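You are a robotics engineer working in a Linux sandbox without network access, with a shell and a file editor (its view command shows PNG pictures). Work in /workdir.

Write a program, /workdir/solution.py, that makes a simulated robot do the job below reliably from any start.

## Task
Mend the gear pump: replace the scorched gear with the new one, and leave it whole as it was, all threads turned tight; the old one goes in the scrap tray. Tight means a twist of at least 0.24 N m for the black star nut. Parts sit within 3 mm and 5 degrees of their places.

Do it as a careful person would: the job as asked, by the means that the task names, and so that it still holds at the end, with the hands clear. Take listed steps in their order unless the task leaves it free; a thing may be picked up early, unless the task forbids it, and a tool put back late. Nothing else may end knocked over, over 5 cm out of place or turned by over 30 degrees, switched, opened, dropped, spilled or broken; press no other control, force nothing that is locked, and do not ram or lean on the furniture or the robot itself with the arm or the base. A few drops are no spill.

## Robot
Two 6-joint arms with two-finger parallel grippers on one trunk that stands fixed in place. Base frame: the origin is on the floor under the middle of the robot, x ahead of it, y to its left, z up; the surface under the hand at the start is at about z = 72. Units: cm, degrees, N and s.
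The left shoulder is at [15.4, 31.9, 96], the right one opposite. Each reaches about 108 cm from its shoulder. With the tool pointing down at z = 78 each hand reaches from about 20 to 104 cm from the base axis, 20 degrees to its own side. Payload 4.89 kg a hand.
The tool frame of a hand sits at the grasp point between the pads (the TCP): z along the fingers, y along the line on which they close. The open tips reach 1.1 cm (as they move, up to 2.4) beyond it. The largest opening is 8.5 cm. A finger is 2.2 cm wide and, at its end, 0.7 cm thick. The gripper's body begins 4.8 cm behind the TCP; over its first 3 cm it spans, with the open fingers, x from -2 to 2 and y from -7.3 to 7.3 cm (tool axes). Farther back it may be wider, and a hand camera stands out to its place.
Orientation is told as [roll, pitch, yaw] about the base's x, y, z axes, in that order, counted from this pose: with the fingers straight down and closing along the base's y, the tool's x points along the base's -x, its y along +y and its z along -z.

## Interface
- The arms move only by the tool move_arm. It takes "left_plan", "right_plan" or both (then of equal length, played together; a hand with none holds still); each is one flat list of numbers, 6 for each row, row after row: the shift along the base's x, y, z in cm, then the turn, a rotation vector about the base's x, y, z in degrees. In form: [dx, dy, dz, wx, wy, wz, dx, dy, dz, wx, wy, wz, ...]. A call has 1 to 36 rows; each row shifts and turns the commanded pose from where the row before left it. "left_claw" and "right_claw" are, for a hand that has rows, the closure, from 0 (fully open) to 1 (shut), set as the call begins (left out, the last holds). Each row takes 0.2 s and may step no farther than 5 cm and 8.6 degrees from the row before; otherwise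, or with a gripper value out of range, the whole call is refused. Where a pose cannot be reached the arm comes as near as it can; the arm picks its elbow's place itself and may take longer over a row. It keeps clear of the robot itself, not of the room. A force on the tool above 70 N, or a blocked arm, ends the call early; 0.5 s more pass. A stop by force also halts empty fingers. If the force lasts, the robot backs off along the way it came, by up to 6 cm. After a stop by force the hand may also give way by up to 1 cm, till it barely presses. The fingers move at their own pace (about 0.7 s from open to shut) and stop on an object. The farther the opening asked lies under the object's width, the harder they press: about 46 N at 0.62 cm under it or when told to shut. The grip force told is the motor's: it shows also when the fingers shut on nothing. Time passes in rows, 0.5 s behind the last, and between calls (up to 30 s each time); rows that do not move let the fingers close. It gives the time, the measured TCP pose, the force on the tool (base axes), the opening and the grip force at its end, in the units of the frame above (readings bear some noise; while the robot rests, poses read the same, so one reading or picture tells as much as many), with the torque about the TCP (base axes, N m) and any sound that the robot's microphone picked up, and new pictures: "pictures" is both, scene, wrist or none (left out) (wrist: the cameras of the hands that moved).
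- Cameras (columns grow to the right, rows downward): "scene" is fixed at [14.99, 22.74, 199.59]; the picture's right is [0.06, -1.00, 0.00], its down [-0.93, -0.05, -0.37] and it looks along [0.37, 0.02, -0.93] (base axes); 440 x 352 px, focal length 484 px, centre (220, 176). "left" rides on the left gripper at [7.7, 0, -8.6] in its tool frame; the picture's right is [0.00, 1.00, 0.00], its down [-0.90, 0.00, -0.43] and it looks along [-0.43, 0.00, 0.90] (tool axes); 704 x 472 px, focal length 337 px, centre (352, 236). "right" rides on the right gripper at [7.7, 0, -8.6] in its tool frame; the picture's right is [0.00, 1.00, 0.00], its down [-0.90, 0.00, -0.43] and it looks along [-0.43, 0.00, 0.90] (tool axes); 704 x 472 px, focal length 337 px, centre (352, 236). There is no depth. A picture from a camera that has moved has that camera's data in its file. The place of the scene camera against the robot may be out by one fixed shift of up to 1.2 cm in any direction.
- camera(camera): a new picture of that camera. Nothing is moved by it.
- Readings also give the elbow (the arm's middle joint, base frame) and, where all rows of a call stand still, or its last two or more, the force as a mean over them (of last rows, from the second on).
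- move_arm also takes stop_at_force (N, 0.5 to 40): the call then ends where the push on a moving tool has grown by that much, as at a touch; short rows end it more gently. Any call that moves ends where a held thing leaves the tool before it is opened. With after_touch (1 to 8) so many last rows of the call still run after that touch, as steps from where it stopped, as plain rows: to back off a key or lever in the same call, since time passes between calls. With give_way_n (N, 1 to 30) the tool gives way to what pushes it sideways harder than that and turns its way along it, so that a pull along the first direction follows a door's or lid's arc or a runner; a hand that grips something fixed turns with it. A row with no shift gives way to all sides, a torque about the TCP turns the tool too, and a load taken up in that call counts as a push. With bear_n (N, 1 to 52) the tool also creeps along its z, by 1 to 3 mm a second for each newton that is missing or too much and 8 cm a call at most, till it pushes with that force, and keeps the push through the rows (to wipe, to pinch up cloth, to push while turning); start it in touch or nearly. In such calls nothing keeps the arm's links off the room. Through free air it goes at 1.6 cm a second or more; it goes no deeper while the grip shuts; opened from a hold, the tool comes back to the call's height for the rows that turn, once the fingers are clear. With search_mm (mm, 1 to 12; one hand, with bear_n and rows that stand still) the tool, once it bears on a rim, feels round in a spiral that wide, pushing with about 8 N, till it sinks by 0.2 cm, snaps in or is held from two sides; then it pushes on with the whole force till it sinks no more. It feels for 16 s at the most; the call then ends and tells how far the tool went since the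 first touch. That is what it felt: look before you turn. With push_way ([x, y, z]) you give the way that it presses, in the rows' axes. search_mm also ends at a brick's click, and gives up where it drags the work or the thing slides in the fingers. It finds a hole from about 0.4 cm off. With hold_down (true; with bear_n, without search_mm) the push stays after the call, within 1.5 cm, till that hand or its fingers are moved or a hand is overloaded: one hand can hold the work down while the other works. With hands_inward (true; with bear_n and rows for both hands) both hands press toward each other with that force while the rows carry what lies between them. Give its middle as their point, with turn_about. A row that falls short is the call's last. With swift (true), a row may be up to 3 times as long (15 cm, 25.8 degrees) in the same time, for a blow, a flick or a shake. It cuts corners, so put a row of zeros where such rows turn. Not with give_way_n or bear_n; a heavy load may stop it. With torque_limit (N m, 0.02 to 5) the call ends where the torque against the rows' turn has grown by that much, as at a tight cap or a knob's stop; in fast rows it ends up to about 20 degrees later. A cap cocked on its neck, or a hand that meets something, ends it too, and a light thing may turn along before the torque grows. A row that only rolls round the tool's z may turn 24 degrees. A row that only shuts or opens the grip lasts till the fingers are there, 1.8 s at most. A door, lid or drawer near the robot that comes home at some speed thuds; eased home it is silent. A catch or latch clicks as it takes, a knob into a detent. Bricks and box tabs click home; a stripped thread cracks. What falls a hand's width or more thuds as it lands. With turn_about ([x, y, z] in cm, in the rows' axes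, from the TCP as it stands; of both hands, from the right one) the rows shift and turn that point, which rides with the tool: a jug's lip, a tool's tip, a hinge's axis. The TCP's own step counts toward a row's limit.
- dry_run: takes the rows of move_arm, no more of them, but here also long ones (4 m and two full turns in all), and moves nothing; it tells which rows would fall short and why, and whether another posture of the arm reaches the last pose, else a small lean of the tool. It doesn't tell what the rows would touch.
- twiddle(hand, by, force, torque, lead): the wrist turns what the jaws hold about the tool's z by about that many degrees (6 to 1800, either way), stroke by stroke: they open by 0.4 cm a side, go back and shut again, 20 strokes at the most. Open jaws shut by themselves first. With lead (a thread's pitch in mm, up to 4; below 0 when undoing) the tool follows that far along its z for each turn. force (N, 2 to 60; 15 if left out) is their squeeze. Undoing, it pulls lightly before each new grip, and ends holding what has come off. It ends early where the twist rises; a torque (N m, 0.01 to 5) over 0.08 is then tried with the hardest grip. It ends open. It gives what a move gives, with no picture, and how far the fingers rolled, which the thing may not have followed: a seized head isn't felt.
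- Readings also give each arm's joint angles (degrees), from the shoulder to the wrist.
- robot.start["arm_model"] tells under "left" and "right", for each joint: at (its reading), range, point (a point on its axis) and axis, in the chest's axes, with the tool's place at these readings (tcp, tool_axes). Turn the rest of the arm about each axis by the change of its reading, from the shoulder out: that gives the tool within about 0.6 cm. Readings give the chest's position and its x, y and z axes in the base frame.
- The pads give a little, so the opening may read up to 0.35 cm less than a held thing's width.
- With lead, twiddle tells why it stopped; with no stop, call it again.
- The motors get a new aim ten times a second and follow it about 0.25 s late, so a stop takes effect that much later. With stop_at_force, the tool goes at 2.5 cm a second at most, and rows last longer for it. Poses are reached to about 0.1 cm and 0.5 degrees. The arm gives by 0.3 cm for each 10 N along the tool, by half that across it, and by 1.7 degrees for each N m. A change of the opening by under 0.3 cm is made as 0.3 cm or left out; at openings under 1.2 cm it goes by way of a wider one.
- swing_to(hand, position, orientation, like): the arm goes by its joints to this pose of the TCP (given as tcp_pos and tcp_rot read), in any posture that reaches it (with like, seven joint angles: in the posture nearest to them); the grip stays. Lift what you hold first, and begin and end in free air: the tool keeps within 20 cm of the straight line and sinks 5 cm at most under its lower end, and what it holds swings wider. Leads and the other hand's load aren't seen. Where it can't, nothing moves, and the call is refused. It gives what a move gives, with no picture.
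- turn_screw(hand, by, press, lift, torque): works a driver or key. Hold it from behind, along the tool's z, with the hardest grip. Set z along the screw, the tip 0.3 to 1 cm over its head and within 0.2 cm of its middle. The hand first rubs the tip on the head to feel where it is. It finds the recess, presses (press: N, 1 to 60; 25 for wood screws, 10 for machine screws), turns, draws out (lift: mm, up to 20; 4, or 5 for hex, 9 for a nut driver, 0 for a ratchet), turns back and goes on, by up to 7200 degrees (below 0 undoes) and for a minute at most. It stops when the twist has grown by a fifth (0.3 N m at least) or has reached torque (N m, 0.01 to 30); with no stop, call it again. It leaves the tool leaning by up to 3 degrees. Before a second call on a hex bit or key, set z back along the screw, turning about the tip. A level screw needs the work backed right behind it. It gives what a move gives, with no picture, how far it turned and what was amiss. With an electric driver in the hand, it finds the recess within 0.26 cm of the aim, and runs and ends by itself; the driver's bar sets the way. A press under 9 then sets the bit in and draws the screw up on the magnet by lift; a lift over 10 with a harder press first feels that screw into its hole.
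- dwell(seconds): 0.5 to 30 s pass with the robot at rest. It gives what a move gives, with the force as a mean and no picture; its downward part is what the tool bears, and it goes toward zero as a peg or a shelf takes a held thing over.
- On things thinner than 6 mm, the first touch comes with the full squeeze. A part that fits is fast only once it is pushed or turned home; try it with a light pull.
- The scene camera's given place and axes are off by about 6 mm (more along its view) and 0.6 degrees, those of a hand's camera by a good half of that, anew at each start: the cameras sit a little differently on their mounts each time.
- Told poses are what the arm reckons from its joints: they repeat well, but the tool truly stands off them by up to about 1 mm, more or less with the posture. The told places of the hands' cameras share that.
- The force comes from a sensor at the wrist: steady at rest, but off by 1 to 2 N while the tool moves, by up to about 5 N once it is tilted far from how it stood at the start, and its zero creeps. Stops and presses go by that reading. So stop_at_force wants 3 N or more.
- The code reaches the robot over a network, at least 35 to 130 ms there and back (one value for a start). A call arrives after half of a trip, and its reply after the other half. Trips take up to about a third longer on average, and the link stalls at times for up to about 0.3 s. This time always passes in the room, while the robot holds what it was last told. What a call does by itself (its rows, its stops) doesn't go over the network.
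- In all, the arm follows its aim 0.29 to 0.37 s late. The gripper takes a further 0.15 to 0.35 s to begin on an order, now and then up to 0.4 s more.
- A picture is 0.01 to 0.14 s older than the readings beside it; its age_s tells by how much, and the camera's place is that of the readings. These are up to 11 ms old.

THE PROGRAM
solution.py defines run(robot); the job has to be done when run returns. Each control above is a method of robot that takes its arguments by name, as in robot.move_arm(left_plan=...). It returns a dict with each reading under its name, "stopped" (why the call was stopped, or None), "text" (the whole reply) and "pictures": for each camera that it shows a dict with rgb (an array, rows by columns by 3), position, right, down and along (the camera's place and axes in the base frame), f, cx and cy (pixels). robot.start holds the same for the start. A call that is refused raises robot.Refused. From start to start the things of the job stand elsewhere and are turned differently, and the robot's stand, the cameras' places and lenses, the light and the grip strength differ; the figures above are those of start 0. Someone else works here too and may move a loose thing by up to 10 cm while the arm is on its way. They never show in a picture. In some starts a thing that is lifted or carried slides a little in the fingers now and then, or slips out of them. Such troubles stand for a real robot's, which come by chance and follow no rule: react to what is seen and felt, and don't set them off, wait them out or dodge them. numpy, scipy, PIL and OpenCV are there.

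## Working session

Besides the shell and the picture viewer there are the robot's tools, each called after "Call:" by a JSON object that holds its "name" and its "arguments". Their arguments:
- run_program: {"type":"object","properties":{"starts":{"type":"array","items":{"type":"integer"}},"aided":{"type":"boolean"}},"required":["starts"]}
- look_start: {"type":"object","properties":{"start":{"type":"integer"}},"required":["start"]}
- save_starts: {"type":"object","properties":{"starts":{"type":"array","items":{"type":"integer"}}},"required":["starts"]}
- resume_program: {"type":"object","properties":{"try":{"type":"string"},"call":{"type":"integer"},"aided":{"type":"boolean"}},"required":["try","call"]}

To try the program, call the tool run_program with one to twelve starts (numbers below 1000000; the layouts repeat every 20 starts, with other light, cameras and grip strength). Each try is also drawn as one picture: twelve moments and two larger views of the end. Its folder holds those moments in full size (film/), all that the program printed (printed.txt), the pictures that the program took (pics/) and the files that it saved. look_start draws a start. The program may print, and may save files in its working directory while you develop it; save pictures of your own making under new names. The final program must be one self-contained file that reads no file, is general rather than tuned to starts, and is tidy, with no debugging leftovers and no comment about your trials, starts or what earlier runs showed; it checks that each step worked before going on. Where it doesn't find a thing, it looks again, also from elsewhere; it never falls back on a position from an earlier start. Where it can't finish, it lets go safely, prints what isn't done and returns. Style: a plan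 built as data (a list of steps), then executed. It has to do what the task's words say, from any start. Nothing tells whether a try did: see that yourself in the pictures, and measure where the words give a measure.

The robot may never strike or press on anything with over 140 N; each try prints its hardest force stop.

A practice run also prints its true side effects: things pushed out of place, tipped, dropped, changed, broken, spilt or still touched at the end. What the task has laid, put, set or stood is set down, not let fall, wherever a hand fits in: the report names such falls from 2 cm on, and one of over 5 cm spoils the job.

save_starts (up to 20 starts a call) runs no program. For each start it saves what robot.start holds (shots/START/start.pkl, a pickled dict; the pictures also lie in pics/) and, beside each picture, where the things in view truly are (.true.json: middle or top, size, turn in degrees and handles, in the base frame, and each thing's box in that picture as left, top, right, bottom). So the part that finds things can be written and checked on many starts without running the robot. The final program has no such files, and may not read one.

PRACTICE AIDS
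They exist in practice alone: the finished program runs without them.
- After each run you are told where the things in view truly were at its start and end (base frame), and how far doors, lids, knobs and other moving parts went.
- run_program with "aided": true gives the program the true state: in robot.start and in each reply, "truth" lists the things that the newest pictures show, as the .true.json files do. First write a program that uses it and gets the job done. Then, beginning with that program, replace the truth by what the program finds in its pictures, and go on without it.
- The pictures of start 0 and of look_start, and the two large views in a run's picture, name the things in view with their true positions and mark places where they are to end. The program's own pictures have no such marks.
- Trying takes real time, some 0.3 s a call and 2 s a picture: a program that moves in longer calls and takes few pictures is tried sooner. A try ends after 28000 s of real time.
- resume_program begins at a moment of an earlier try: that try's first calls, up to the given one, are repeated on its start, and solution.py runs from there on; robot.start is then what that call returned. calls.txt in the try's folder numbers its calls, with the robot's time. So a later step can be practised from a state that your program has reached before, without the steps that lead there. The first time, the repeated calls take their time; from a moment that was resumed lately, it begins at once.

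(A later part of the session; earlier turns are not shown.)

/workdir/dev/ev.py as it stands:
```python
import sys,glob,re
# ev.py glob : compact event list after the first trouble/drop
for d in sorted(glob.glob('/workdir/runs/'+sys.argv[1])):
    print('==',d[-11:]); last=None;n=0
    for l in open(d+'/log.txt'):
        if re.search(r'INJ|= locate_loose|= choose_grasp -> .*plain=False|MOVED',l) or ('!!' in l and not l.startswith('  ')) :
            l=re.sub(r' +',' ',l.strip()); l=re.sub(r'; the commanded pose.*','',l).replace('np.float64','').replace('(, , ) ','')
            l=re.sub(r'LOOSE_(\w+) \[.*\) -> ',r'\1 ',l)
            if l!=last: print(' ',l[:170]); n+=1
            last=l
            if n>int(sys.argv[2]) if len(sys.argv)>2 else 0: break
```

```bash
cd /workdir && wc -l src/*.py && python dev/ev.py '025_*' 30
```

```text
   10 src/p0_head.py
  143 src/p1_shapes.py
   67 src/p1b_parts.py
  345 src/p2_vision.py
  146 src/p3_arm.py
  805 src/p4_job.py
 1516 total
== 025_start37
  INJ new gear at [-10.8 -3.2] -> [([-15.4, 1.6, 1.6], -161.0, 117)] gap 0.0
  = locate_loose(GEAR (<[61.74 22.94 74.36] [-121.2 75. -49.3]>, 0.32) [4.8s]
  !! take_off Trouble('the new gear is not to be seen')
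  = locate_loose(GEAR (<[61.64 26.11 73.87] [ 93.1 -8.1 -17.5]>, 0.29) [5.6s]
  !! take_off Trouble('the new gear is not to be seen')
  = locate_loose(GEAR (<[47.76 27.92 73.86] [ 136.3 -85.3 -137.1]>, 0.53) [5.9s]
  !! take_off Trouble('the new gear is not to be seen')
  = locate_loose(GEAR (<[47.56 27.4 74.8 ] [-94. -63.9 88.5]>, 0.53) [5.7s]
  !! take_off Trouble('the new gear is not to be seen')
  = locate_loose(GEAR (<[47.5 22.03 75.97] [-106.8 64.4 75.5]>, 0.53) [6.5s]
  !! take_off Trouble('the new gear is not to be seen')
  = locate_loose(GEAR (<[47.94 26.63 79.52] [100. -27.6 -92.4]>, 0.37) [6.2s]
  !! take_off Trouble('the new gear is not to be seen')
== 025_start38
  INJ new gear at [-14.4 -4.3] -> [([-14.3, -4.5, 2.6], -114.0, 0)] gap 0.0
  = locate_loose(GEAR (<[35.2 15.41 71.96] [ -0.1 -0.1 -113.9]>, 0.54) [4.7s]
  INJ new gear at [-11.2 -3.4] -> [([-8.6, -4.4, 2.5], -116.0, 32)] gap 0.0
  = locate_loose(GEAR (<[41.16 15.39 74.92] [167.9 -30.4 175.3]>, 0.41) [4.9s]
  = choose_grasp -> G<[41.16 15.4 77.08] [ -0. -20. -26.2]> open3.0 plain=False rest<[0. 0. 0.] [ 0. -0. -162.1]> yaw-90 [3.2s]
  INJ new gear at [-12.6 -3.8] -> [([-12.6, -2.0, 2.5], 172.0, 32)] gap 0.0
  = locate_loose(GEAR (<[36.49 19.9 73.61] [130.2 -80.1 56.8]>, 0.38) [5.0s]
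  !! take_off Trouble('the new gear is not to be seen')
  = locate_loose(GEAR (<[47.1 17.82 82.11] [-126.1 -83.3 126.3]>, 0.45) [6.0s]
  !! take_off Trouble('the new gear is not to be seen')
  = locate_loose(GEAR (<[47.57 21.18 79.05] [ 96. 18.6 -80.2]>, 0.41) [5.3s]
  !! take_off Trouble('the new gear is not to be seen')
  = locate_loose(GEAR (<[55.46 40.8 75.4 ] [ 120. -59.1 -116.7]>, 0.41) [5.6s]
  !! take_off Trouble('the new gear is not to be seen')
  = locate_loose(GEAR (<[54.6 20.22 81.39] [107.8 -19.2 -96.4]>, 0.40) [5.1s]
  !! take_off Trouble('the new gear is not to be seen')
  = locate_loose(GEAR (<[47.31 20.07 76.73] [-92.1 20. 88.8]>, 0.50) [5.6s]
  !! take_off Trouble('the new gear is not to be seen')
== 025_start39
  INJ new gear at [-13. -3.9] -> [([-9.6, -5.6, 2.5], -122.0, 32)] gap 0.0
  = locate_loose(GEAR (<[45.18 14.39 74.85] [ 148.6 -0.1 -122.1]>, 0.43) [4.5s]
  = choose_grasp -> G<[45.81 13.99 77.44] [ 0. -0. -32.3]> open3.0 plain=False rest<[ 0. -0. 0.] [ 0. -0. -90.1]> yaw-90 [3.5s]
  !! take_off Trouble('a move was stopped (stopped in row 5 (left hand): the held thing left the tool
  = locate_loose(GEAR (<[42.66 15.75 74.8 ] [105.4 44.3 134. ]>, 0.42) [4.8s]
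  !! take_off Trouble('the new gear is not to be seen')
  = locate_loose(GEAR (<[52.27 19.68 79.34] [ 91.9 -13.6 -91.3]>, 0.53) [5.7s]
  !! take_off Trouble('the new gear is not to be seen')
  = locate_loose(GEAR (<[52.23 20.87 79.88] [ 94.2 11.7 -88.8]>, 0.48) [6.1s]
  !! take_off Trouble('the new gear is not to be seen')
  = locate_loose(GEAR (<[52.66 21.19 79.11] [101.9 -9.7 -91.9]>, 0.46) [6.3s]
  !! take_off Trouble('the new gear is not to be seen')
  = locate_loose(GEAR (<[52.09 18.51 81.73] [-93.2 -21.3 89.8]>, 0.44) [5.9s]
  !! take_off Trouble('the new gear is not to be seen')
```

```bash
cd /workdir && cat src/p0_head.py src/p1_shapes.py src/p1b_parts.py
```

```text
"""Mend the gear pump: open it, swap the scorched gear for the new one, and close it tight again.

The left arm does the work, guided by its hand camera. Every thing is found by fitting its edges to the
pictures. Units are cm, degrees, N and N m. PLAN, at the end of the file, lists the steps.
"""
from contextlib import suppress
from dataclasses import dataclass
from functools import lru_cache
from itertools import islice, product

import cv2
import numpy as np
from scipy.spatial.transform import Rotation

# ---------------------------------------------------------------- poses


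def pose(place, turn=(0, 0, 0)):
    """The 4 x 4 matrix of a place (cm) and a turn (roll, pitch, yaw in degrees)."""
    matrix = np.eye(4)
    matrix[:3, :3] = Rotation.from_euler("xyz", turn, degrees=True).as_matrix()
    matrix[:3, 3] = place
    return matrix


def upright(x, y, z, yaw=0.0):
    return pose((x, y, z), (0, 0, yaw))


def moved(matrix, points):
    return np.asarray(points, float) @ matrix[:3, :3].T + matrix[:3, 3]


def turn_of(matrix):
    return np.degrees(np.arctan2((matrix[2, 1], -matrix[2, 0], matrix[1, 0]),
                                 (matrix[2, 2], np.hypot(*matrix[:2, 0]), matrix[0, 0])))


def tilt_of(matrix):
    return np.degrees(np.arccos(np.clip(matrix[2, 2], -1, 1)))


def wrap(angle, period=360.0):
    return (angle + period / 2) % period - period / 2


# ---------------------------------------------------------------- what the parts look like


def box(half_x, half_y, radius, x=0.0, y=0.0):
    """The outline of a rectangle with round corners."""
    arcs = []
    for quarter, (sx, sy) in enumerate([(1, 1), (-1, 1), (-1, -1), (1, -1)]):
        a = (quarter + np.linspace(0, 1, 13)) * np.pi / 2
        arcs.append(np.c_[x + sx * (half_x - radius) + radius * np.cos(a),
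                          y + sy * (half_y - radius) + radius * np.sin(a)])
    return np.vstack(arcs)


def ring(radius, x=0.0, y=0.0):
    return box(radius, radius, radius, x, y)


def toothed(count, profile):
    """The outline of a wheel from half a tooth, given as (degrees from its tip, radius)."""
    tooth = [(-a, r) for a, r in profile[:0:-1]] + list(profile)
    a, r = np.array([(a + 360 * k / count, r) for k in range(count) for a, r in tooth]).T
    return np.c_[r * np.cos(np.radians(a)), r * np.sin(np.radians(a))]


class Shape:
    """The edges of a thing, as points with directions, and the solids that may hide them.

    An outline is (closed line, height); a hem is the outline at the lower end of a wall, which shows from
    outside only; a solid is (x, y, half x, half y, corner radius, bottom, top).
    The origin lies in the middle of the foot. The thing looks the same after a turn by its period.
    """

    def __init__(self, outlines, solids, period, step=0.15, hems=()):
        points, along, hem = [], [], []
        for k, (line, z) in enumerate([*outlines, *hems]):
            line = np.vstack([line, line[:1]])
            run = np.r_[0, np.cumsum(np.linalg.norm(np.diff(line, axis=0), axis=1))]
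            s = np.linspace(0, run[-1], max(16, int(run[-1] / step)), endpoint=False)
            here, ahead, behind = (np.c_[np.interp(u % run[-1], run, line[:, 0]),
                                         np.interp(u % run[-1], run, line[:, 1]), np.full(len(s), z)]
                                   for u in (s, s + 0.04, s - 0.04))
            points.append(here)
            along.append((ahead - behind) / np.linalg.norm(ahead - behind, axis=1)[:, None])
            hem.append(np.full(len(s), k >= len(outlines)))
        self.points, self.along, self.hem = np.vstack(points), np.vstack(along), np.concatenate(hem)
        self.solids, self.period = solids, period

    def shown(self, where, eye):
        """Which points the thing itself leaves in sight, when it stands at a pose."""
        eye = moved(np.linalg.inv(where), eye)
        ray = eye - self.points
        facing = np.cross(ray, self.along)[:, 2] > 0.1 * np.linalg.norm(ray, axis=1)
        return (facing | ~self.hem) & ~hidden(self.points, eye, self.solids)


class Wireframe(Shape):
    """A part as it is seen from any side: a wall between two heights, and the marks above and below it."""

    def __init__(self, wall, bottom, top, marks, period):
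        super().__init__(marks, [], period, 0.15, hems=[(wall, bottom), (wall, top)])
        self.rim, self.hem = self.hem, np.zeros_like(self.hem)
        self.face = np.sign(self.points[:, 2] - (bottom + top) / 2)
        self.flip = pose((0, 0, bottom + top), (180, 0, 0))  # turns it over and leaves the wall where it is

    def facing(self, eyes, index=slice(None)):
        """Which points are in sight from each of many eyes, given in the part's frame."""
        ray, along = eyes[:, None] - self.points[index], self.along[index]
        outward = ray[..., 0] * along[:, 1] - ray[..., 1] * along[:, 0]
        return (ray[..., 2] * self.face[index] > 3) | (self.rim[index] & (outward > 3))

    def shown(self, where, eye):
        return self.facing(moved(np.linalg.inv(where), [eye]))[0]


def distance_to(solid, points):
    """How far points lie outside a solid; below 0 inside."""
    x, y, half_x, half_y, radius, bottom, top = solid
    q = np.abs(points[:, :2] - (x, y)) - (half_x - radius, half_y - radius)
    aside = np.linalg.norm(np.maximum(q, 0), axis=1) + np.minimum(q.max(axis=1), 0) - radius
    return np.maximum(aside, np.maximum(bottom - points[:, 2], points[:, 2] - top))


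def cloud(solid, step):
    """Points that fill a solid."""
    x, y, half_x, half_y, _, bottom, top = solid
    spans = [(x - half_x, x + half_x), (y - half_y, y + half_y), (bottom, top)]
    grid = np.meshgrid(*[np.linspace(low, high, 2 + int((high - low) / step)) for low, high in spans])
    return np.stack(grid, axis=-1).reshape(-1, 3)


def hidden(points, eye, solids):
    """Which points a solid hides from the eye, all in the solids' frame."""
    covered = np.zeros(len(points), bool)
    ray = eye - points
    rise = np.where(np.abs(ray[:, 2]) < 1e-6, 1e-6, ray[:, 2])
    for x, y, half_x, half_y, radius, bottom, top in solids:
        for z in np.linspace(bottom, top, 2 + int((top - bottom) / 0.3)):
            t = (z - points[:, 2]) / rise
            q = np.abs(points[:, :2] + t[:, None] * ray[:, :2] - (x, y)) - (half_x - radius, half_y - radius)
            depth = radius - np.linalg.norm(np.maximum(q, 0), axis=1) - np.minimum(q.max(axis=1), 0)
            covered |= (depth > 0.02) & (t * np.abs(rise) > 0.08) & (t < 1)
    return covered


def post(x, radius, bottom, top):
    return (x, 0, radius, radius, radius, bottom, top)

STUD_X, SHAFT_X = 4.7, 1.625
GEAR_Z, PLATE_Z, COVER_Z, NUT_Z, STUD_Z = 3.8, 6.2, 7.0, 9.2, 10.4  # heights on the pump
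SIDES = (-1, 1)

STAR = toothed(7, [(a, 1.535 + 0.133 * np.cos(np.radians(7 * a))) for a in np.linspace(0, 180 / 7, 7)])
COG = toothed(10, [(0, 1.865), (2.2, 1.865), (7.05, 1.65), (9.7, 1.43), (11.4, 1.205), (18, 1.205)])
POCKET = np.array([(SHAFT_X + 2.0 * np.cos(a), 2.0 * np.sin(a)) for a in np.radians(np.linspace(-144, 144, 60))])
BASE_LINES = [(box(7.7, 4.75, 0.15), 0.8), (box(4.81, 0.61, 0.02, 0, -3.8), 0.8),
              *[(ring(0.635, a * 6.6, b * 3.7), 0.85) for a in SIDES for b in SIDES]]
BODY = [(0, 0, 4.3, 2.2, 0.1, 0.8, 2.4), (0, 0, 5.8, 2.6, 0.6, 2.4, PLATE_Z), (0, 0, 1.3, 4.2, 0.2, 3.4, 5.8)]
BASE = (0, 0, 7.7, 4.75, 0.1, 0, 0.8)
STUDS = [post(side * STUD_X, 0.5, PLATE_Z, STUD_Z) for side in SIDES]
SHAFTS = [post(side * SHAFT_X, 0.65, PLATE_Z, 8.8) for side in SIDES]
LIDS = [(0, 0, 6.0, 2.9, 0.6, PLATE_Z, COVER_Z), (0, 0, 5.8, 2.6, 0.6, COVER_Z, NUT_Z)]

WHOLE_PUMP = Shape(
    [*BASE_LINES, (box(5.79, 2.585, 0.6), NUT_Z), *[(ring(0.95, side * SHAFT_X), 9.6) for side in SIDES],
     *[(ring(0.44, side * STUD_X), 11.3) for side in SIDES]],
    [*BODY, *LIDS, *[post(side * STUD_X, 1.7, 10.0, 11.25) for side in SIDES]], 360)
OPEN_PUMP = Shape([*BASE_LINES, (box(5.8, 2.6, 0.6), PLATE_Z), (np.vstack([POCKET, -POCKET]), PLATE_Z)],
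                  [*BODY, *STUDS, *SHAFTS], 360)
NUT = Shape([(STAR, 2.1), (ring(0.43), 2.1)], [post(0, 1.35, 0.9, 2.05)], 360 / 7, 0.08, hems=[(STAR, 0.88)])
COVER = Shape([(box(5.79, 2.585, 0.6), 2.2), *[(ring(0.95, side * SHAFT_X), 2.6) for side in SIDES],
               *[(ring(0.51, side * STUD_X), 2.2) for side in SIDES]],
              [(0, 0, 5.8, 2.6, 0.6, 0, 2.2), *[post(side * SHAFT_X, 1.0, 2.2, 2.5) for side in SIDES]], 180)
PLATE = Shape([(box(5.99, 2.875, 0.6), 0.8), *[(ring(0.7, side * SHAFT_X), 0.8) for side in SIDES],
               *[(ring(0.51, side * STUD_X), 0.8) for side in SIDES]], [(0, 0, 6.0, 2.9, 0.6, 0, 0.8)], 180)
GEAR = Shape([(COG, 2.4), (ring(0.52), 5.0), (ring(0.52), 5.0)],
             [post(0, 1.18, 0.8, 2.35), post(0, 0.62, 2.4, 4.9)], 36, 0.08, hems=[(COG, 0.8)])
HOLDER = Shape([(box(3.5, 3.5, 0.5), 1.8)], [(0, 0, 3.5, 3.5, 0.5, 0, 1.8), post(0, 1.9, 1.8, 3.4), post(0, 0.6, 3.4, 6)], 90)
TRAY = Shape([(box(6.44, 4.94, 0.8), 3.0), (box(6.15, 4.65, 0.55), 3.0)], [], 180, 0.25)
TRAY_WALLS = [(0, 0, 6.5, 5.0, 0.8, 0, 0.4), *[(side * 6.3, 0, 0.2, 5.0, 0.1, 0, 3.0) for side in SIDES],
              *[(0, side * 4.8, 6.5, 0.2, 0.1, 0, 3.0) for side in SIDES]]

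SHAFT_HOLES = [ring(0.7, side * SHAFT_X) for side in SIDES]
STUD_HOLES = [ring(0.51, side * STUD_X) for side in SIDES]
LOOSE_COVER = Wireframe(box(5.79, 2.585, 0.6), 0, 2.2,
                        [*[(hole, 0) for hole in SHAFT_HOLES + STUD_HOLES], *[(hole, 2.2) for hole in STUD_HOLES],
                         *[(ring(0.95, side * SHAFT_X), 2.6) for side in SIDES]], 180)
LOOSE_PLATE = Wireframe(box(5.99, 2.875, 0.6), 0, 0.8, [(hole, z) for hole in SHAFT_HOLES + STUD_HOLES for z in (0, 0.8)], 180)
LOOSE_NUT = Wireframe(STAR, 0.88, 2.1, [(ring(0.43), 2.1), (ring(0.43), 0), (ring(0.88), 0)], 360 / 7)
LOOSE_GEAR = Wireframe(COG, 0.8, 2.4, [(ring(0.55), 5.0), (ring(0.55), 0)], 36)

WRIST_Z = 24.2  # from the TCP to the middle of the wrist
WRIST = [(0, 0, 2.0, 4.0, 0.1, 2.6, 8.0), (-7.7, 0, 2.5, 3.0, 0.1, 5.5, 11.0), (0, 0, 4.5, 4.5, 0.1, 8.0, WRIST_Z + 6)]


def finger_solids(gap):
    """The fingers and their links, in the hand's frame and with a margin."""
    tip = -finger_reach(gap)
    return [solid for side in SIDES for solid in (
        (0, side * (gap / 2 + 0.42), 1.2, 0.45, 0.05, tip - 0.1, tip + 4.0),
        (0, side * (gap / 2 + 1.0), 1.25, 1.0, 0.05, tip + 1.8, tip + 4.0),
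        (0, side * (gap / 4 + 4.0), 2.1, 3.7 - gap / 4, 0.05, tip + 4.0, 8.0))]


def finger_reach(gap):
    """How far the finger tips stand beyond the TCP."""
    return float(np.interp(gap, [2.0, 3.3, 4.5, 5.8, 7.1, 8.5], [2.43, 2.33, 2.19, 1.94, 1.61, 1.1]))


@lru_cache(maxsize=None)
def hand_points(gap):
    """Points all over the fingers, the gripper's body, the camera and the wrist, in the hand's frame."""
    return np.vstack([cloud(solid, 0.6 if solid[5] < 1 else 2.0) for solid in finger_solids(gap) + WRIST])
```

```bash
cd /workdir && cat src/p2_vision.py
```

```text
# ---------------------------------------------------------------- seeing


class View:
    """A picture of the hand camera. The mount is that camera's error of place (cm) and turn (degrees)."""

    def __init__(self, picture, mount, hand, gap):
        self.rgb = np.asarray(picture["rgb"], np.float32)
        self.smooth = cv2.GaussianBlur(self.rgb, (0, 0), 0.7)
        self.focal = picture["f"]
        self.centre = np.array([picture["cx"], picture["cy"]]) - 0.5
        self.told = np.eye(4)
        self.told[:3] = np.column_stack([picture[key] for key in ("right", "down", "along", "position")])
        self.hand = hand
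        self.screens = [(finger_solids(gap), hand)]  # solids that hide things, with their pose
        self.fresh = np.ones(self.rgb.shape[:2], bool)  # where a lost thing may have turned up
        self.set_mount(mount)

    def set_mount(self, mount):
        self.camera = self.told @ pose(mount[:3], mount[3:])
        self.inverse = np.linalg.inv(self.camera)

    def project(self, points):
        q = moved(self.inverse, points)
        return self.centre + self.focal * q[..., :2] / np.maximum(q[..., 2:], 0.1)

    def on_plane(self, pixels, z):
        """Where the rays of these pixels meet the height z."""
        pixels = np.atleast_2d(pixels)
        rays = np.c_[(pixels - self.centre) / self.focal, np.ones(len(pixels))] @ self.camera[:3, :3].T
        eye = self.camera[:3, 3]
        return eye + rays * ((z - eye[2]) / np.minimum(rays[:, 2], -1e-3))[:, None]

    def sees(self, points):
        """Which points lie in the picture and behind none of the screens."""
        pixels = self.project(points)
        seen = (pixels > 4).all(axis=1) & (pixels < np.array(self.rgb.shape[1::-1]) - 5).all(axis=1)
        for solids, frame in self.screens:
            back = np.linalg.inv(frame)
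            seen &= ~hidden(moved(back, points), moved(back, self.camera[:3, 3]), solids)
        return seen

    def colours(self, pixels):
        pixels = np.asarray(pixels, np.float32)
        flat = pixels.reshape(len(pixels), -1, 2)
        picked = cv2.remap(self.smooth, flat[..., 0], flat[..., 1], cv2.INTER_LINEAR, borderMode=cv2.BORDER_REPLICATE)
        return picked.reshape(*pixels.shape[:-1], 3)

    def compare(self, earlier, z):
        """Note what has changed since a picture from about the same place; the two are lined up at a height."""
        grid = np.indices(self.rgb.shape[1::-1]).T
        then = earlier.colours(earlier.project(self.on_plane(grid.reshape(-1, 2), z)).reshape(grid.shape)) + 40
        ratio = (self.smooth + 40) / then
        differs = np.uint8(np.linalg.norm(ratio / np.median(ratio, axis=(0, 1)) - 1, axis=2) > 0.12)
        self.fresh = cv2.dilate(cv2.erode(differs, np.ones((3, 3))), np.ones((11, 11))) > 0

    def is_stale(self, points):
        """Which points lie where nothing has changed."""
        columns, rows = np.clip(self.project(points), 0, np.array(self.fresh.shape[::-1]) - 1).astype(int).T
        return self.sees(points) & ~self.fresh[rows, columns]

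    def edges(self, shape, where, reach):
        """For the visible points of a shape: index, normal, nearest edge within reach (px) and its weight."""
        points = moved(where, shape.points)
        index = np.flatnonzero(self.sees(points) & shape.shown(where, self.camera[:3, 3]))
        if len(index) == 0:
            return index, np.zeros((0, 2)), np.zeros((0, 2)), np.zeros(0)
        pixels = self.project(points[index])
        along = self.project(points[index] + 0.02 * shape.along[index] @ where[:3, :3].T) - pixels
        along /= np.linalg.norm(along, axis=1)[:, None] + 1e-9
        normal = np.c_[along[:, 1], -along[:, 0]]
        steps = np.arange(-reach - 1.5, reach + 1.51, 0.5)
        patch = self.colours(pixels[:, None, None] + steps[None, :, None, None] * normal[:, None, None]
                             + np.array([-1.5, 0, 1.5])[None, None, :, None] * along[:, None, None])
        profile = patch.mean(axis=2)
        slope = np.linalg.norm(profile[:, 2:] - profile[:, :-2], axis=2)
        before, at, after = slope[:, :-2], slope[:, 1:-1], slope[:, 2:]
        contrast = at / (profile[:, 2:-2].mean(axis=2) + 40)
        across = np.linalg.norm(np.diff(patch[:, 2:-2], axis=2), axis=3).mean(axis=2) / 1.5
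        strength = np.where((at >= before) & (at > after), contrast ** 2 / (contrast ** 2 + 0.06 ** 2), 0)
        strength /= 1 + (across / (0.5 * at + 1e-6)) ** 4
        offsets = steps[2:-2]
        best = (np.arange(len(index)), np.argmax(strength * np.exp(-0.5 * (offsets / reach) ** 2), axis=1))
        bend = np.minimum(before[best] - 2 * at[best] + after[best], -1e-6)
        shift = offsets[best[1]] + np.clip(0.25 * (before[best] - after[best]) / bend, -0.25, 0.25)
        return index, normal, pixels + shift[:, None] * normal, strength[best]

    def agreement(self, shape, where):
        """How well the picture bears out a shape at a pose: 0 to 1, and the share of it that is in sight."""
        index, normal, found, weight = self.edges(shape, where, 2.0)
        if len(index) < 12:
            return 0.0, 0.0
        miss = ((self.project(moved(where, shape.points[index])) - found) * normal).sum(axis=1)
        return float(np.mean(weight * np.exp(-0.5 * (miss / 0.9) ** 2))), len(index) / np.count_nonzero(~shape.hem)


def refine(layout, guess, spread, reaches=(5, 3, 2, 1.5)):
    """Fit parameters to edges. layout(parameters) lists (view, shape, pose)."""
    guess, spread = np.array(guess, float), np.array(spread, float)
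    x = guess.copy()
    for reach in reaches:
        matches = [view.edges(shape, where, reach) for view, shape, where in layout(x)]
        weight = np.concatenate([match[3] for match in matches])

        def misses(parameters):
            return np.concatenate([
                ((view.project(moved(where, shape.points[index])) - found) * normal).sum(axis=1)
                for (view, shape, where), (index, normal, found, _) in zip(layout(parameters), matches)])

        miss = misses(x)
        slopes = np.column_stack([(misses(x + nudge) - miss) / 1e-3 for nudge in np.eye(len(x)) * 1e-3])
        change = np.zeros(len(x))
        for _ in range(6):
            trust = weight / (1 + ((miss + slopes @ change) / (0.35 * reach)) ** 2) ** 2
            change = -np.linalg.solve((slopes.T * trust) @ slopes + np.diag(spread ** -2),
                                      (slopes.T * trust) @ miss + (x - guess) / spread ** 2)
        x += change
    return x


def search(view, shape, near, radius, yaws, cell=0.1, keep=3):
    """The best few poses of an upright shape within a radius of the pose near, turned by the yaws from it."""
    shown = shape.shown(near, view.camera[:3, 3])
    size = int(np.linalg.norm(shape.points[:, :2], axis=1).max() / cell) + 2
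    half = size + int(radius / cell)
    gx, gy = np.meshgrid(*[np.arange(-half, half + 1) * cell] * 2)
    distance = np.linalg.norm(view.camera[:3, 3] - near[:3, 3])
    blurred = cv2.GaussianBlur(view.rgb, (0, 0), max(0.6, 0.5 * cell * view.focal / distance))
    scores = 0
    for z in np.unique(shape.points[shown, 2]):
        plane = moved(near, np.dstack([gx, gy, np.full_like(gx, z)]))
        pixels = view.project(plane).astype(np.float32)
        flat = cv2.remap(blurred, pixels[..., 0], pixels[..., 1], cv2.INTER_LINEAR, borderMode=cv2.BORDER_REPLICATE)
        slope = (cv2.Sobel(flat, -1, 1, 0) + 1j * cv2.Sobel(flat, -1, 0, 1)) / (flat.mean(axis=2, keepdims=True) + 40)
        field = (slope ** 2).sum(axis=2)
        field /= np.abs(field) + 0.5
        coarse = plane[::4, ::4]
        free = view.sees(coarse.reshape(-1, 3)).reshape(coarse.shape[:2]).astype(np.float32)
        field *= cv2.resize(free, field.shape)
        field = cv2.GaussianBlur(np.dstack([field.real, field.imag]).astype(np.float32), (0, 0), 0.7)
        level = shown & (shape.points[:, 2] == z)
        maps = []
        for yaw in yaws:
            turn = np.exp(1j * np.radians(yaw))
            spots = (shape.points[level, 0] + 1j * shape.points[level, 1]) * turn / cell
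            normals = -((shape.along[level, 0] + 1j * shape.along[level, 1]) * turn) ** 2
            stamp = np.zeros((2 * size + 1, 2 * size + 1, 2), np.float32)
            np.add.at(stamp, (np.rint(spots.imag).astype(int) + size, np.rint(spots.real).astype(int) + size),
                      np.c_[normals.real, normals.imag])
            maps.append(cv2.matchTemplate(field, stamp, cv2.TM_CCORR))
        scores = scores + np.array(maps)
    best, poses = scores.max(axis=0), []
    for _ in range(keep):
        row, column = np.unravel_index(np.argmax(best), best.shape)
        yaw = yaws[np.argmax(scores[:, row, column])]
        poses.append(near @ upright((column - half + size) * cell, (row - half + size) * cell, 0, yaw))
        cv2.circle(best, (int(column), int(row)), 4, -1e9, -1)
    return poses


def locate(view, shape, near, radius, turn=180.0, cell=0.1):
    """Find an upright shape within a radius (cm) and a turn (degrees) of a pose: its pose and the agreement."""
    turn = min(turn, shape.period / 2)
    size = np.linalg.norm(shape.points[:, :2], axis=1).max()
    yaws = np.linspace(-turn, turn, 2 * int(np.ceil(np.radians(turn) * size / (2 * cell))) + 1)
    best = (near, 0.0)
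    for start in search(view, shape, near, radius, yaws, cell):
        x = refine(lambda x: [(view, shape, start @ upright(x[0], x[1], 0, x[2]))],
                   (0, 0, 0), (cell, cell, 3), (3, 2, 1.5))
        found = start @ upright(x[0], x[1], 0, x[2])
        score, share = view.agreement(shape, found)
        score *= min(1.0, share / 0.4)
        if score > best[1]:
            best = (found, score)
    return best


def locate_in_hand(view, shape, expected):
    """The pose of the held thing in the hand's frame, and the agreement. It may have slid or tipped between the pads."""
    pads, flat = upright(0, 0, -1.7), shape.period == 180
    spins, sure = (0.3, 0.72) if flat else (5.0, 0.55)

    def shifted(start, x):
        return pads @ pose(x[:3], (x[3], x[4], 0)) @ np.linalg.inv(pads) @ start @ upright(0, 0, 0, x[5])

    def settle(start, *spreads):
        for spread in spreads:
            start = shifted(start, refine(lambda x, start=start: [(view, shape, view.hand @ shifted(start, x))],
                                          np.zeros(6), spread, (4, 3, 2, 1.5)))
        return start, view.agreement(shape, view.hand @ start)[0]

    if shape is NUT:
        expected = np.linalg.inv(view.hand) @ locate(view, shape, view.hand @ expected, 0.15, cell=0.06)[0]
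    best = still = settle(expected, (0.1, 0.05, 0.1, 0.2, 2, spins) if flat else (0.1, 0.05, 0.005, 0.03, 0.1, spins))
    starts = [(slide, tip) for slide in (0.4, 0, -0.4, -0.8, -1.2, -1.6) for tip in (0, 6, -6, 14, -14, 24, -24)]
    for slide, tip in sorted(starts, key=lambda start: abs(start[0] + 0.2) + abs(start[1]) / 8)[:24]:
        if best[1] > sure:
            break
        near = view.hand @ shifted(expected, (0, 0, slide, 0, tip, 0))
        found, _ = locate(view, shape, near, 1.2, 1 if flat else 180, cell=0.06)
        fit = settle(np.linalg.inv(view.hand) @ found, (0.2, 0.05, 0.2, 0.3, 3, spins), (0.1, 0.03, 0.1, 0.2, 2, spins))
        if fit[1] > max(best[1], still[1] + 0.07) and (flat or np.linalg.norm((fit[0] - still[0])[:3, 3]) > 0.3):
            best = fit
    return best


def edge_maps(view, width):
    """For eight directions, how close each pixel lies to a clear edge that runs that way."""
    rows, columns = np.gradient(view.smooth, axis=(0, 1))
    field = ((columns + 1j * rows) ** 2).sum(axis=2) / (view.smooth.mean(axis=2) + 40) ** 2
    strength = view.fresh * np.abs(field) / (np.abs(field) + 0.05 ** 2)
    disc = cv2.getStructuringElement(cv2.MORPH_ELLIPSE, (width, width))
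    maps = np.array([cv2.GaussianBlur(cv2.dilate(np.float32(
        strength * np.exp(-5 - 5 * np.cos(np.angle(field) - k * np.pi / 4))), disc), (0, 0), width / 3) for k in range(8)])
    return np.pad((maps - 0.6 * maps.mean(axis=0))[:, 1:-1, 1:-1], ((0, 0), (1, 1), (1, 1)), constant_values=0.15)


def rate_poses(views, maps, frame, poses):
    """How well the edge maps bear out a wireframe, at each of many poses."""
    index = np.linspace(0, len(frame.points) - 1, 90).astype(int)
    ends = np.float32([frame.points[index], frame.points[index] + 0.05 * frame.along[index]])
    scores = np.zeros(len(poses))
    for first in range(0, len(poses), 2000):
        for view, layers in zip(views, maps):
            seen = np.float32(view.inverse @ poses[first:first + 2000])
            q = (seen[:, :3, :3] @ ends.reshape(-1, 3).T + seen[:, :3, 3:]).reshape(-1, 3, 2, len(index))
            pixels = q[:, :2] * (view.focal / np.maximum(q[:, 2:], 1))
            step = pixels[:, :, 1] - pixels[:, :, 0]
            way = np.rint(np.arctan2(step[:, 1], step[:, 0]) * (8 / np.pi)).astype(int) % 8
            column, row = (np.clip(pixels[:, k, 0] + (view.centre[k] + 0.5), 0, layers.shape[2 - k] - 1).astype(int)
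                           for k in (0, 1))
            shown = frame.facing(-np.einsum("nji,nj->ni", seen[:, :3, :3], seen[:, :3, 3]), index)
            scores[first:first + 2000] += (layers[way, row, column] * shown).sum(axis=1) / (shown.sum(axis=1) + 5)
    return scores / len(views)


def fit_freely(views, frame, start):
    """Fit all six freedoms of a pose to several views: the pose and the agreement."""
    x = refine(lambda x: [(view, frame, start @ pose(x[:3], x[3:])) for view in views], np.zeros(6), [0.5] * 3 + [6] * 3)
    found = start @ pose(x[:3], x[3:])
    scores, shares = np.array([view.agreement(frame, found) for view in views]).T
    return found, float(scores @ shares / max(shares.sum(), 0.3 * len(views)))


def locate_loose(views, frame, places, hints, possible, rng):
    """Find a part at a hinted pose, or in any attitude near one of many places: random poses climb the edge maps."""
    poses = np.tile(np.eye(4), (len(places), 1, 1))
    leans = rng.normal(size=(len(places), 3)) * (1, 1, 0) * rng.choice([0, 0.15, 0.5, 1.5], (len(places), 1))
    turns = np.c_[rng.uniform(0, 360, len(places)), rng.choice([0, 0, 0, 90, 180, 180], len(places))]
    poses[:, :3, :3] = (Rotation.from_rotvec(leans) * Rotation.from_euler("ZX", turns, degrees=True)).as_matrix()
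    poses[:, :3, 3] = places
    poses[:, 2, 3] -= (poses[:, 2, :3] @ frame.points[::15].T).min(axis=1)
    for width, keep, shake in [(13, 1500, 0.6), (9, 400, 0.4), (5, 120, 0.25), (3, 40, 0.12)]:
        maps = [edge_maps(view, width) for view in views]
        scores = rate_poses(views, maps, frame, poses)
        order = np.argsort(-scores)[:20 * keep]
        cells = np.rint(np.c_[poses[order, :3, 3] / (2 * shake), poses[order, 2, :3] * 2])
        order = order[np.sort(np.unique(cells, axis=0, return_index=True)[1])]
        order = order[possible(poses[order], 1.5 * shake + 0.2)][:keep]
        poses, scores = poses[order], scores[order]
        for _ in range(40 if len(poses) else 0):
            steps = rng.normal(size=(len(poses), 6)) * shake * (rng.random((len(poses), 6)) < 0.5)
            trial = poses.copy()
            trial[:, :3, :3] = poses[:, :3, :3] @ Rotation.from_rotvec(steps[:, 3:] * (0.4, 0.25, 0.2)).as_matrix()
            trial[:, :3, 3] += steps[:, :3]
            rated = rate_poses(views, maps, frame, trial)
            poses[rated > scores], scores = trial[rated > scores], np.maximum(rated, scores)
    fits = [fit_freely(views, frame, start) for start in poses[np.argsort(-scores)[:12]]]
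    fits = [fit for fit in fits if possible(fit[0][None], 0.4)[0]]
    for hint in hints:
        found, score = fit_freely(views, frame, hint)
        fits.append((found, score * (np.linalg.norm((found - hint)[:3, 3]) < 0.6)))
    return max(fits, key=lambda fit: fit[1], default=(None, 0.0))


def balanced(view):
    """The picture without its colour cast; most of it shows grey things."""
    pixels = view.smooth[::4, ::4].reshape(-1, 3) + 1
    return view.smooth / np.median(pixels / pixels.mean(axis=1, keepdims=True), axis=0)


def patches(view, colour, z):
    """The middles of the largest patches of a colour (hue, its leeway, least saturation), at the height z."""
    hue, saturation, value = cv2.split(cv2.cvtColor(balanced(view).astype(np.float32) / 255, cv2.COLOR_RGB2HSV))
    mask = (np.abs(wrap(hue - colour[0])) < colour[1]) & (saturation > colour[2]) & (value > 0.1)
    mask = cv2.morphologyEx(mask.astype(np.uint8), cv2.MORPH_OPEN, np.ones((4, 4), np.uint8))
    _, _, stats, middles = cv2.connectedComponentsWithStats(mask)
    largest = 1 + np.argsort(-stats[1:, cv2.CC_STAT_AREA])[:8]
    return view.on_plane(middles[largest[stats[largest, cv2.CC_STAT_AREA] > 120]], z)


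def redness(view, gear):
    """How brown the face of an upright gear is, from about 0 for bare steel."""
    around, back = np.radians(np.arange(0, 360, 36)), np.linalg.inv(gear)
    points = moved(gear, [(r * np.cos(a), r * np.sin(a), 2.4) for a in around for r in (1.0, 1.25, 1.5)])
    points = points[view.sees(points) & ~hidden(moved(back, points), moved(back, view.camera[:3, 3]), GEAR.solids)]
    if len(points) == 0:
        return 0.0
    columns, rows = np.rint(view.project(points)).astype(int).T
    red, _, blue = balanced(view)[rows, columns].T
    return float(np.median((red - blue) / (red + blue + 10)))


class Bench:
    """A map of where the bench top is bare round the pump, and of where there is open air above and before it."""

    CELL, HALF = 0.25, 200

    def __init__(self, middle, views):
        self.corner = middle[:2] - self.CELL * self.HALF
        gx, gy = np.meshgrid(*[np.arange(2 * self.HALF + 1) * self.CELL] * 2, indexing="ij")
        plane = np.dstack([gx + self.corner[0], gy + self.corner[1], np.full_like(gx, middle[2])])
        close = np.linalg.norm(plane - middle, axis=2) < 22
        bare, wide = np.zeros((2, *gx.shape), bool)
        for view in views:
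            seen = view.sees(plane.reshape(-1, 3)).reshape(gx.shape)
            if (seen & close).sum() < 1000:
                continue
            flat = cv2.GaussianBlur(view.colours(view.project(plane)), (0, 0), 1.0) + 15
            bright = flat.mean(axis=2)
            tint = flat / bright[..., None]
            steep = np.hypot(*np.gradient(bright)) / bright
            level = bright / np.median(bright[seen & close])
            odd = np.linalg.norm(tint - np.median(tint[seen & close], axis=0), axis=2)
            plain = (seen & (steep < 0.035) & (odd < 0.08) & (level > 0.5) & (level < 1.7)).astype(np.uint8)
            count, labels = cv2.connectedComponents(cv2.morphologyEx(plain, cv2.MORPH_OPEN, np.ones((9, 9), np.uint8)))
            if count > 1:
                bare |= labels == 1 + np.argmax(np.bincount(labels[close], minlength=count)[1:])
                wide |= (labels > 0) & (np.bincount(labels.ravel())[labels] * self.CELL ** 2 > 60)
        self.bare = cv2.morphologyEx(bare.astype(np.uint8), cv2.MORPH_CLOSE, np.ones((4, 4), np.uint8)) > 0
        self.front = self.corner[0] + self.CELL * np.argmax(self.bare.sum(axis=1) * self.CELL > 20)
        air = plane[..., 0] < self.front + 1
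        self.depth = self.CELL * cv2.distanceTransform(np.uint8(~(self.bare | wide | air)), cv2.DIST_L2, 3)

    def cells(self, points):
        return tuple(np.clip(np.rint((points[:, :2] - self.corner) / self.CELL).astype(int), 0, 2 * self.HALF).T)

    def is_bare(self, points):
        return self.bare[self.cells(points)]

    def beyond(self, points):
        """How far points lie beyond the ground that is known to be open."""
        return self.depth[self.cells(points)]
```

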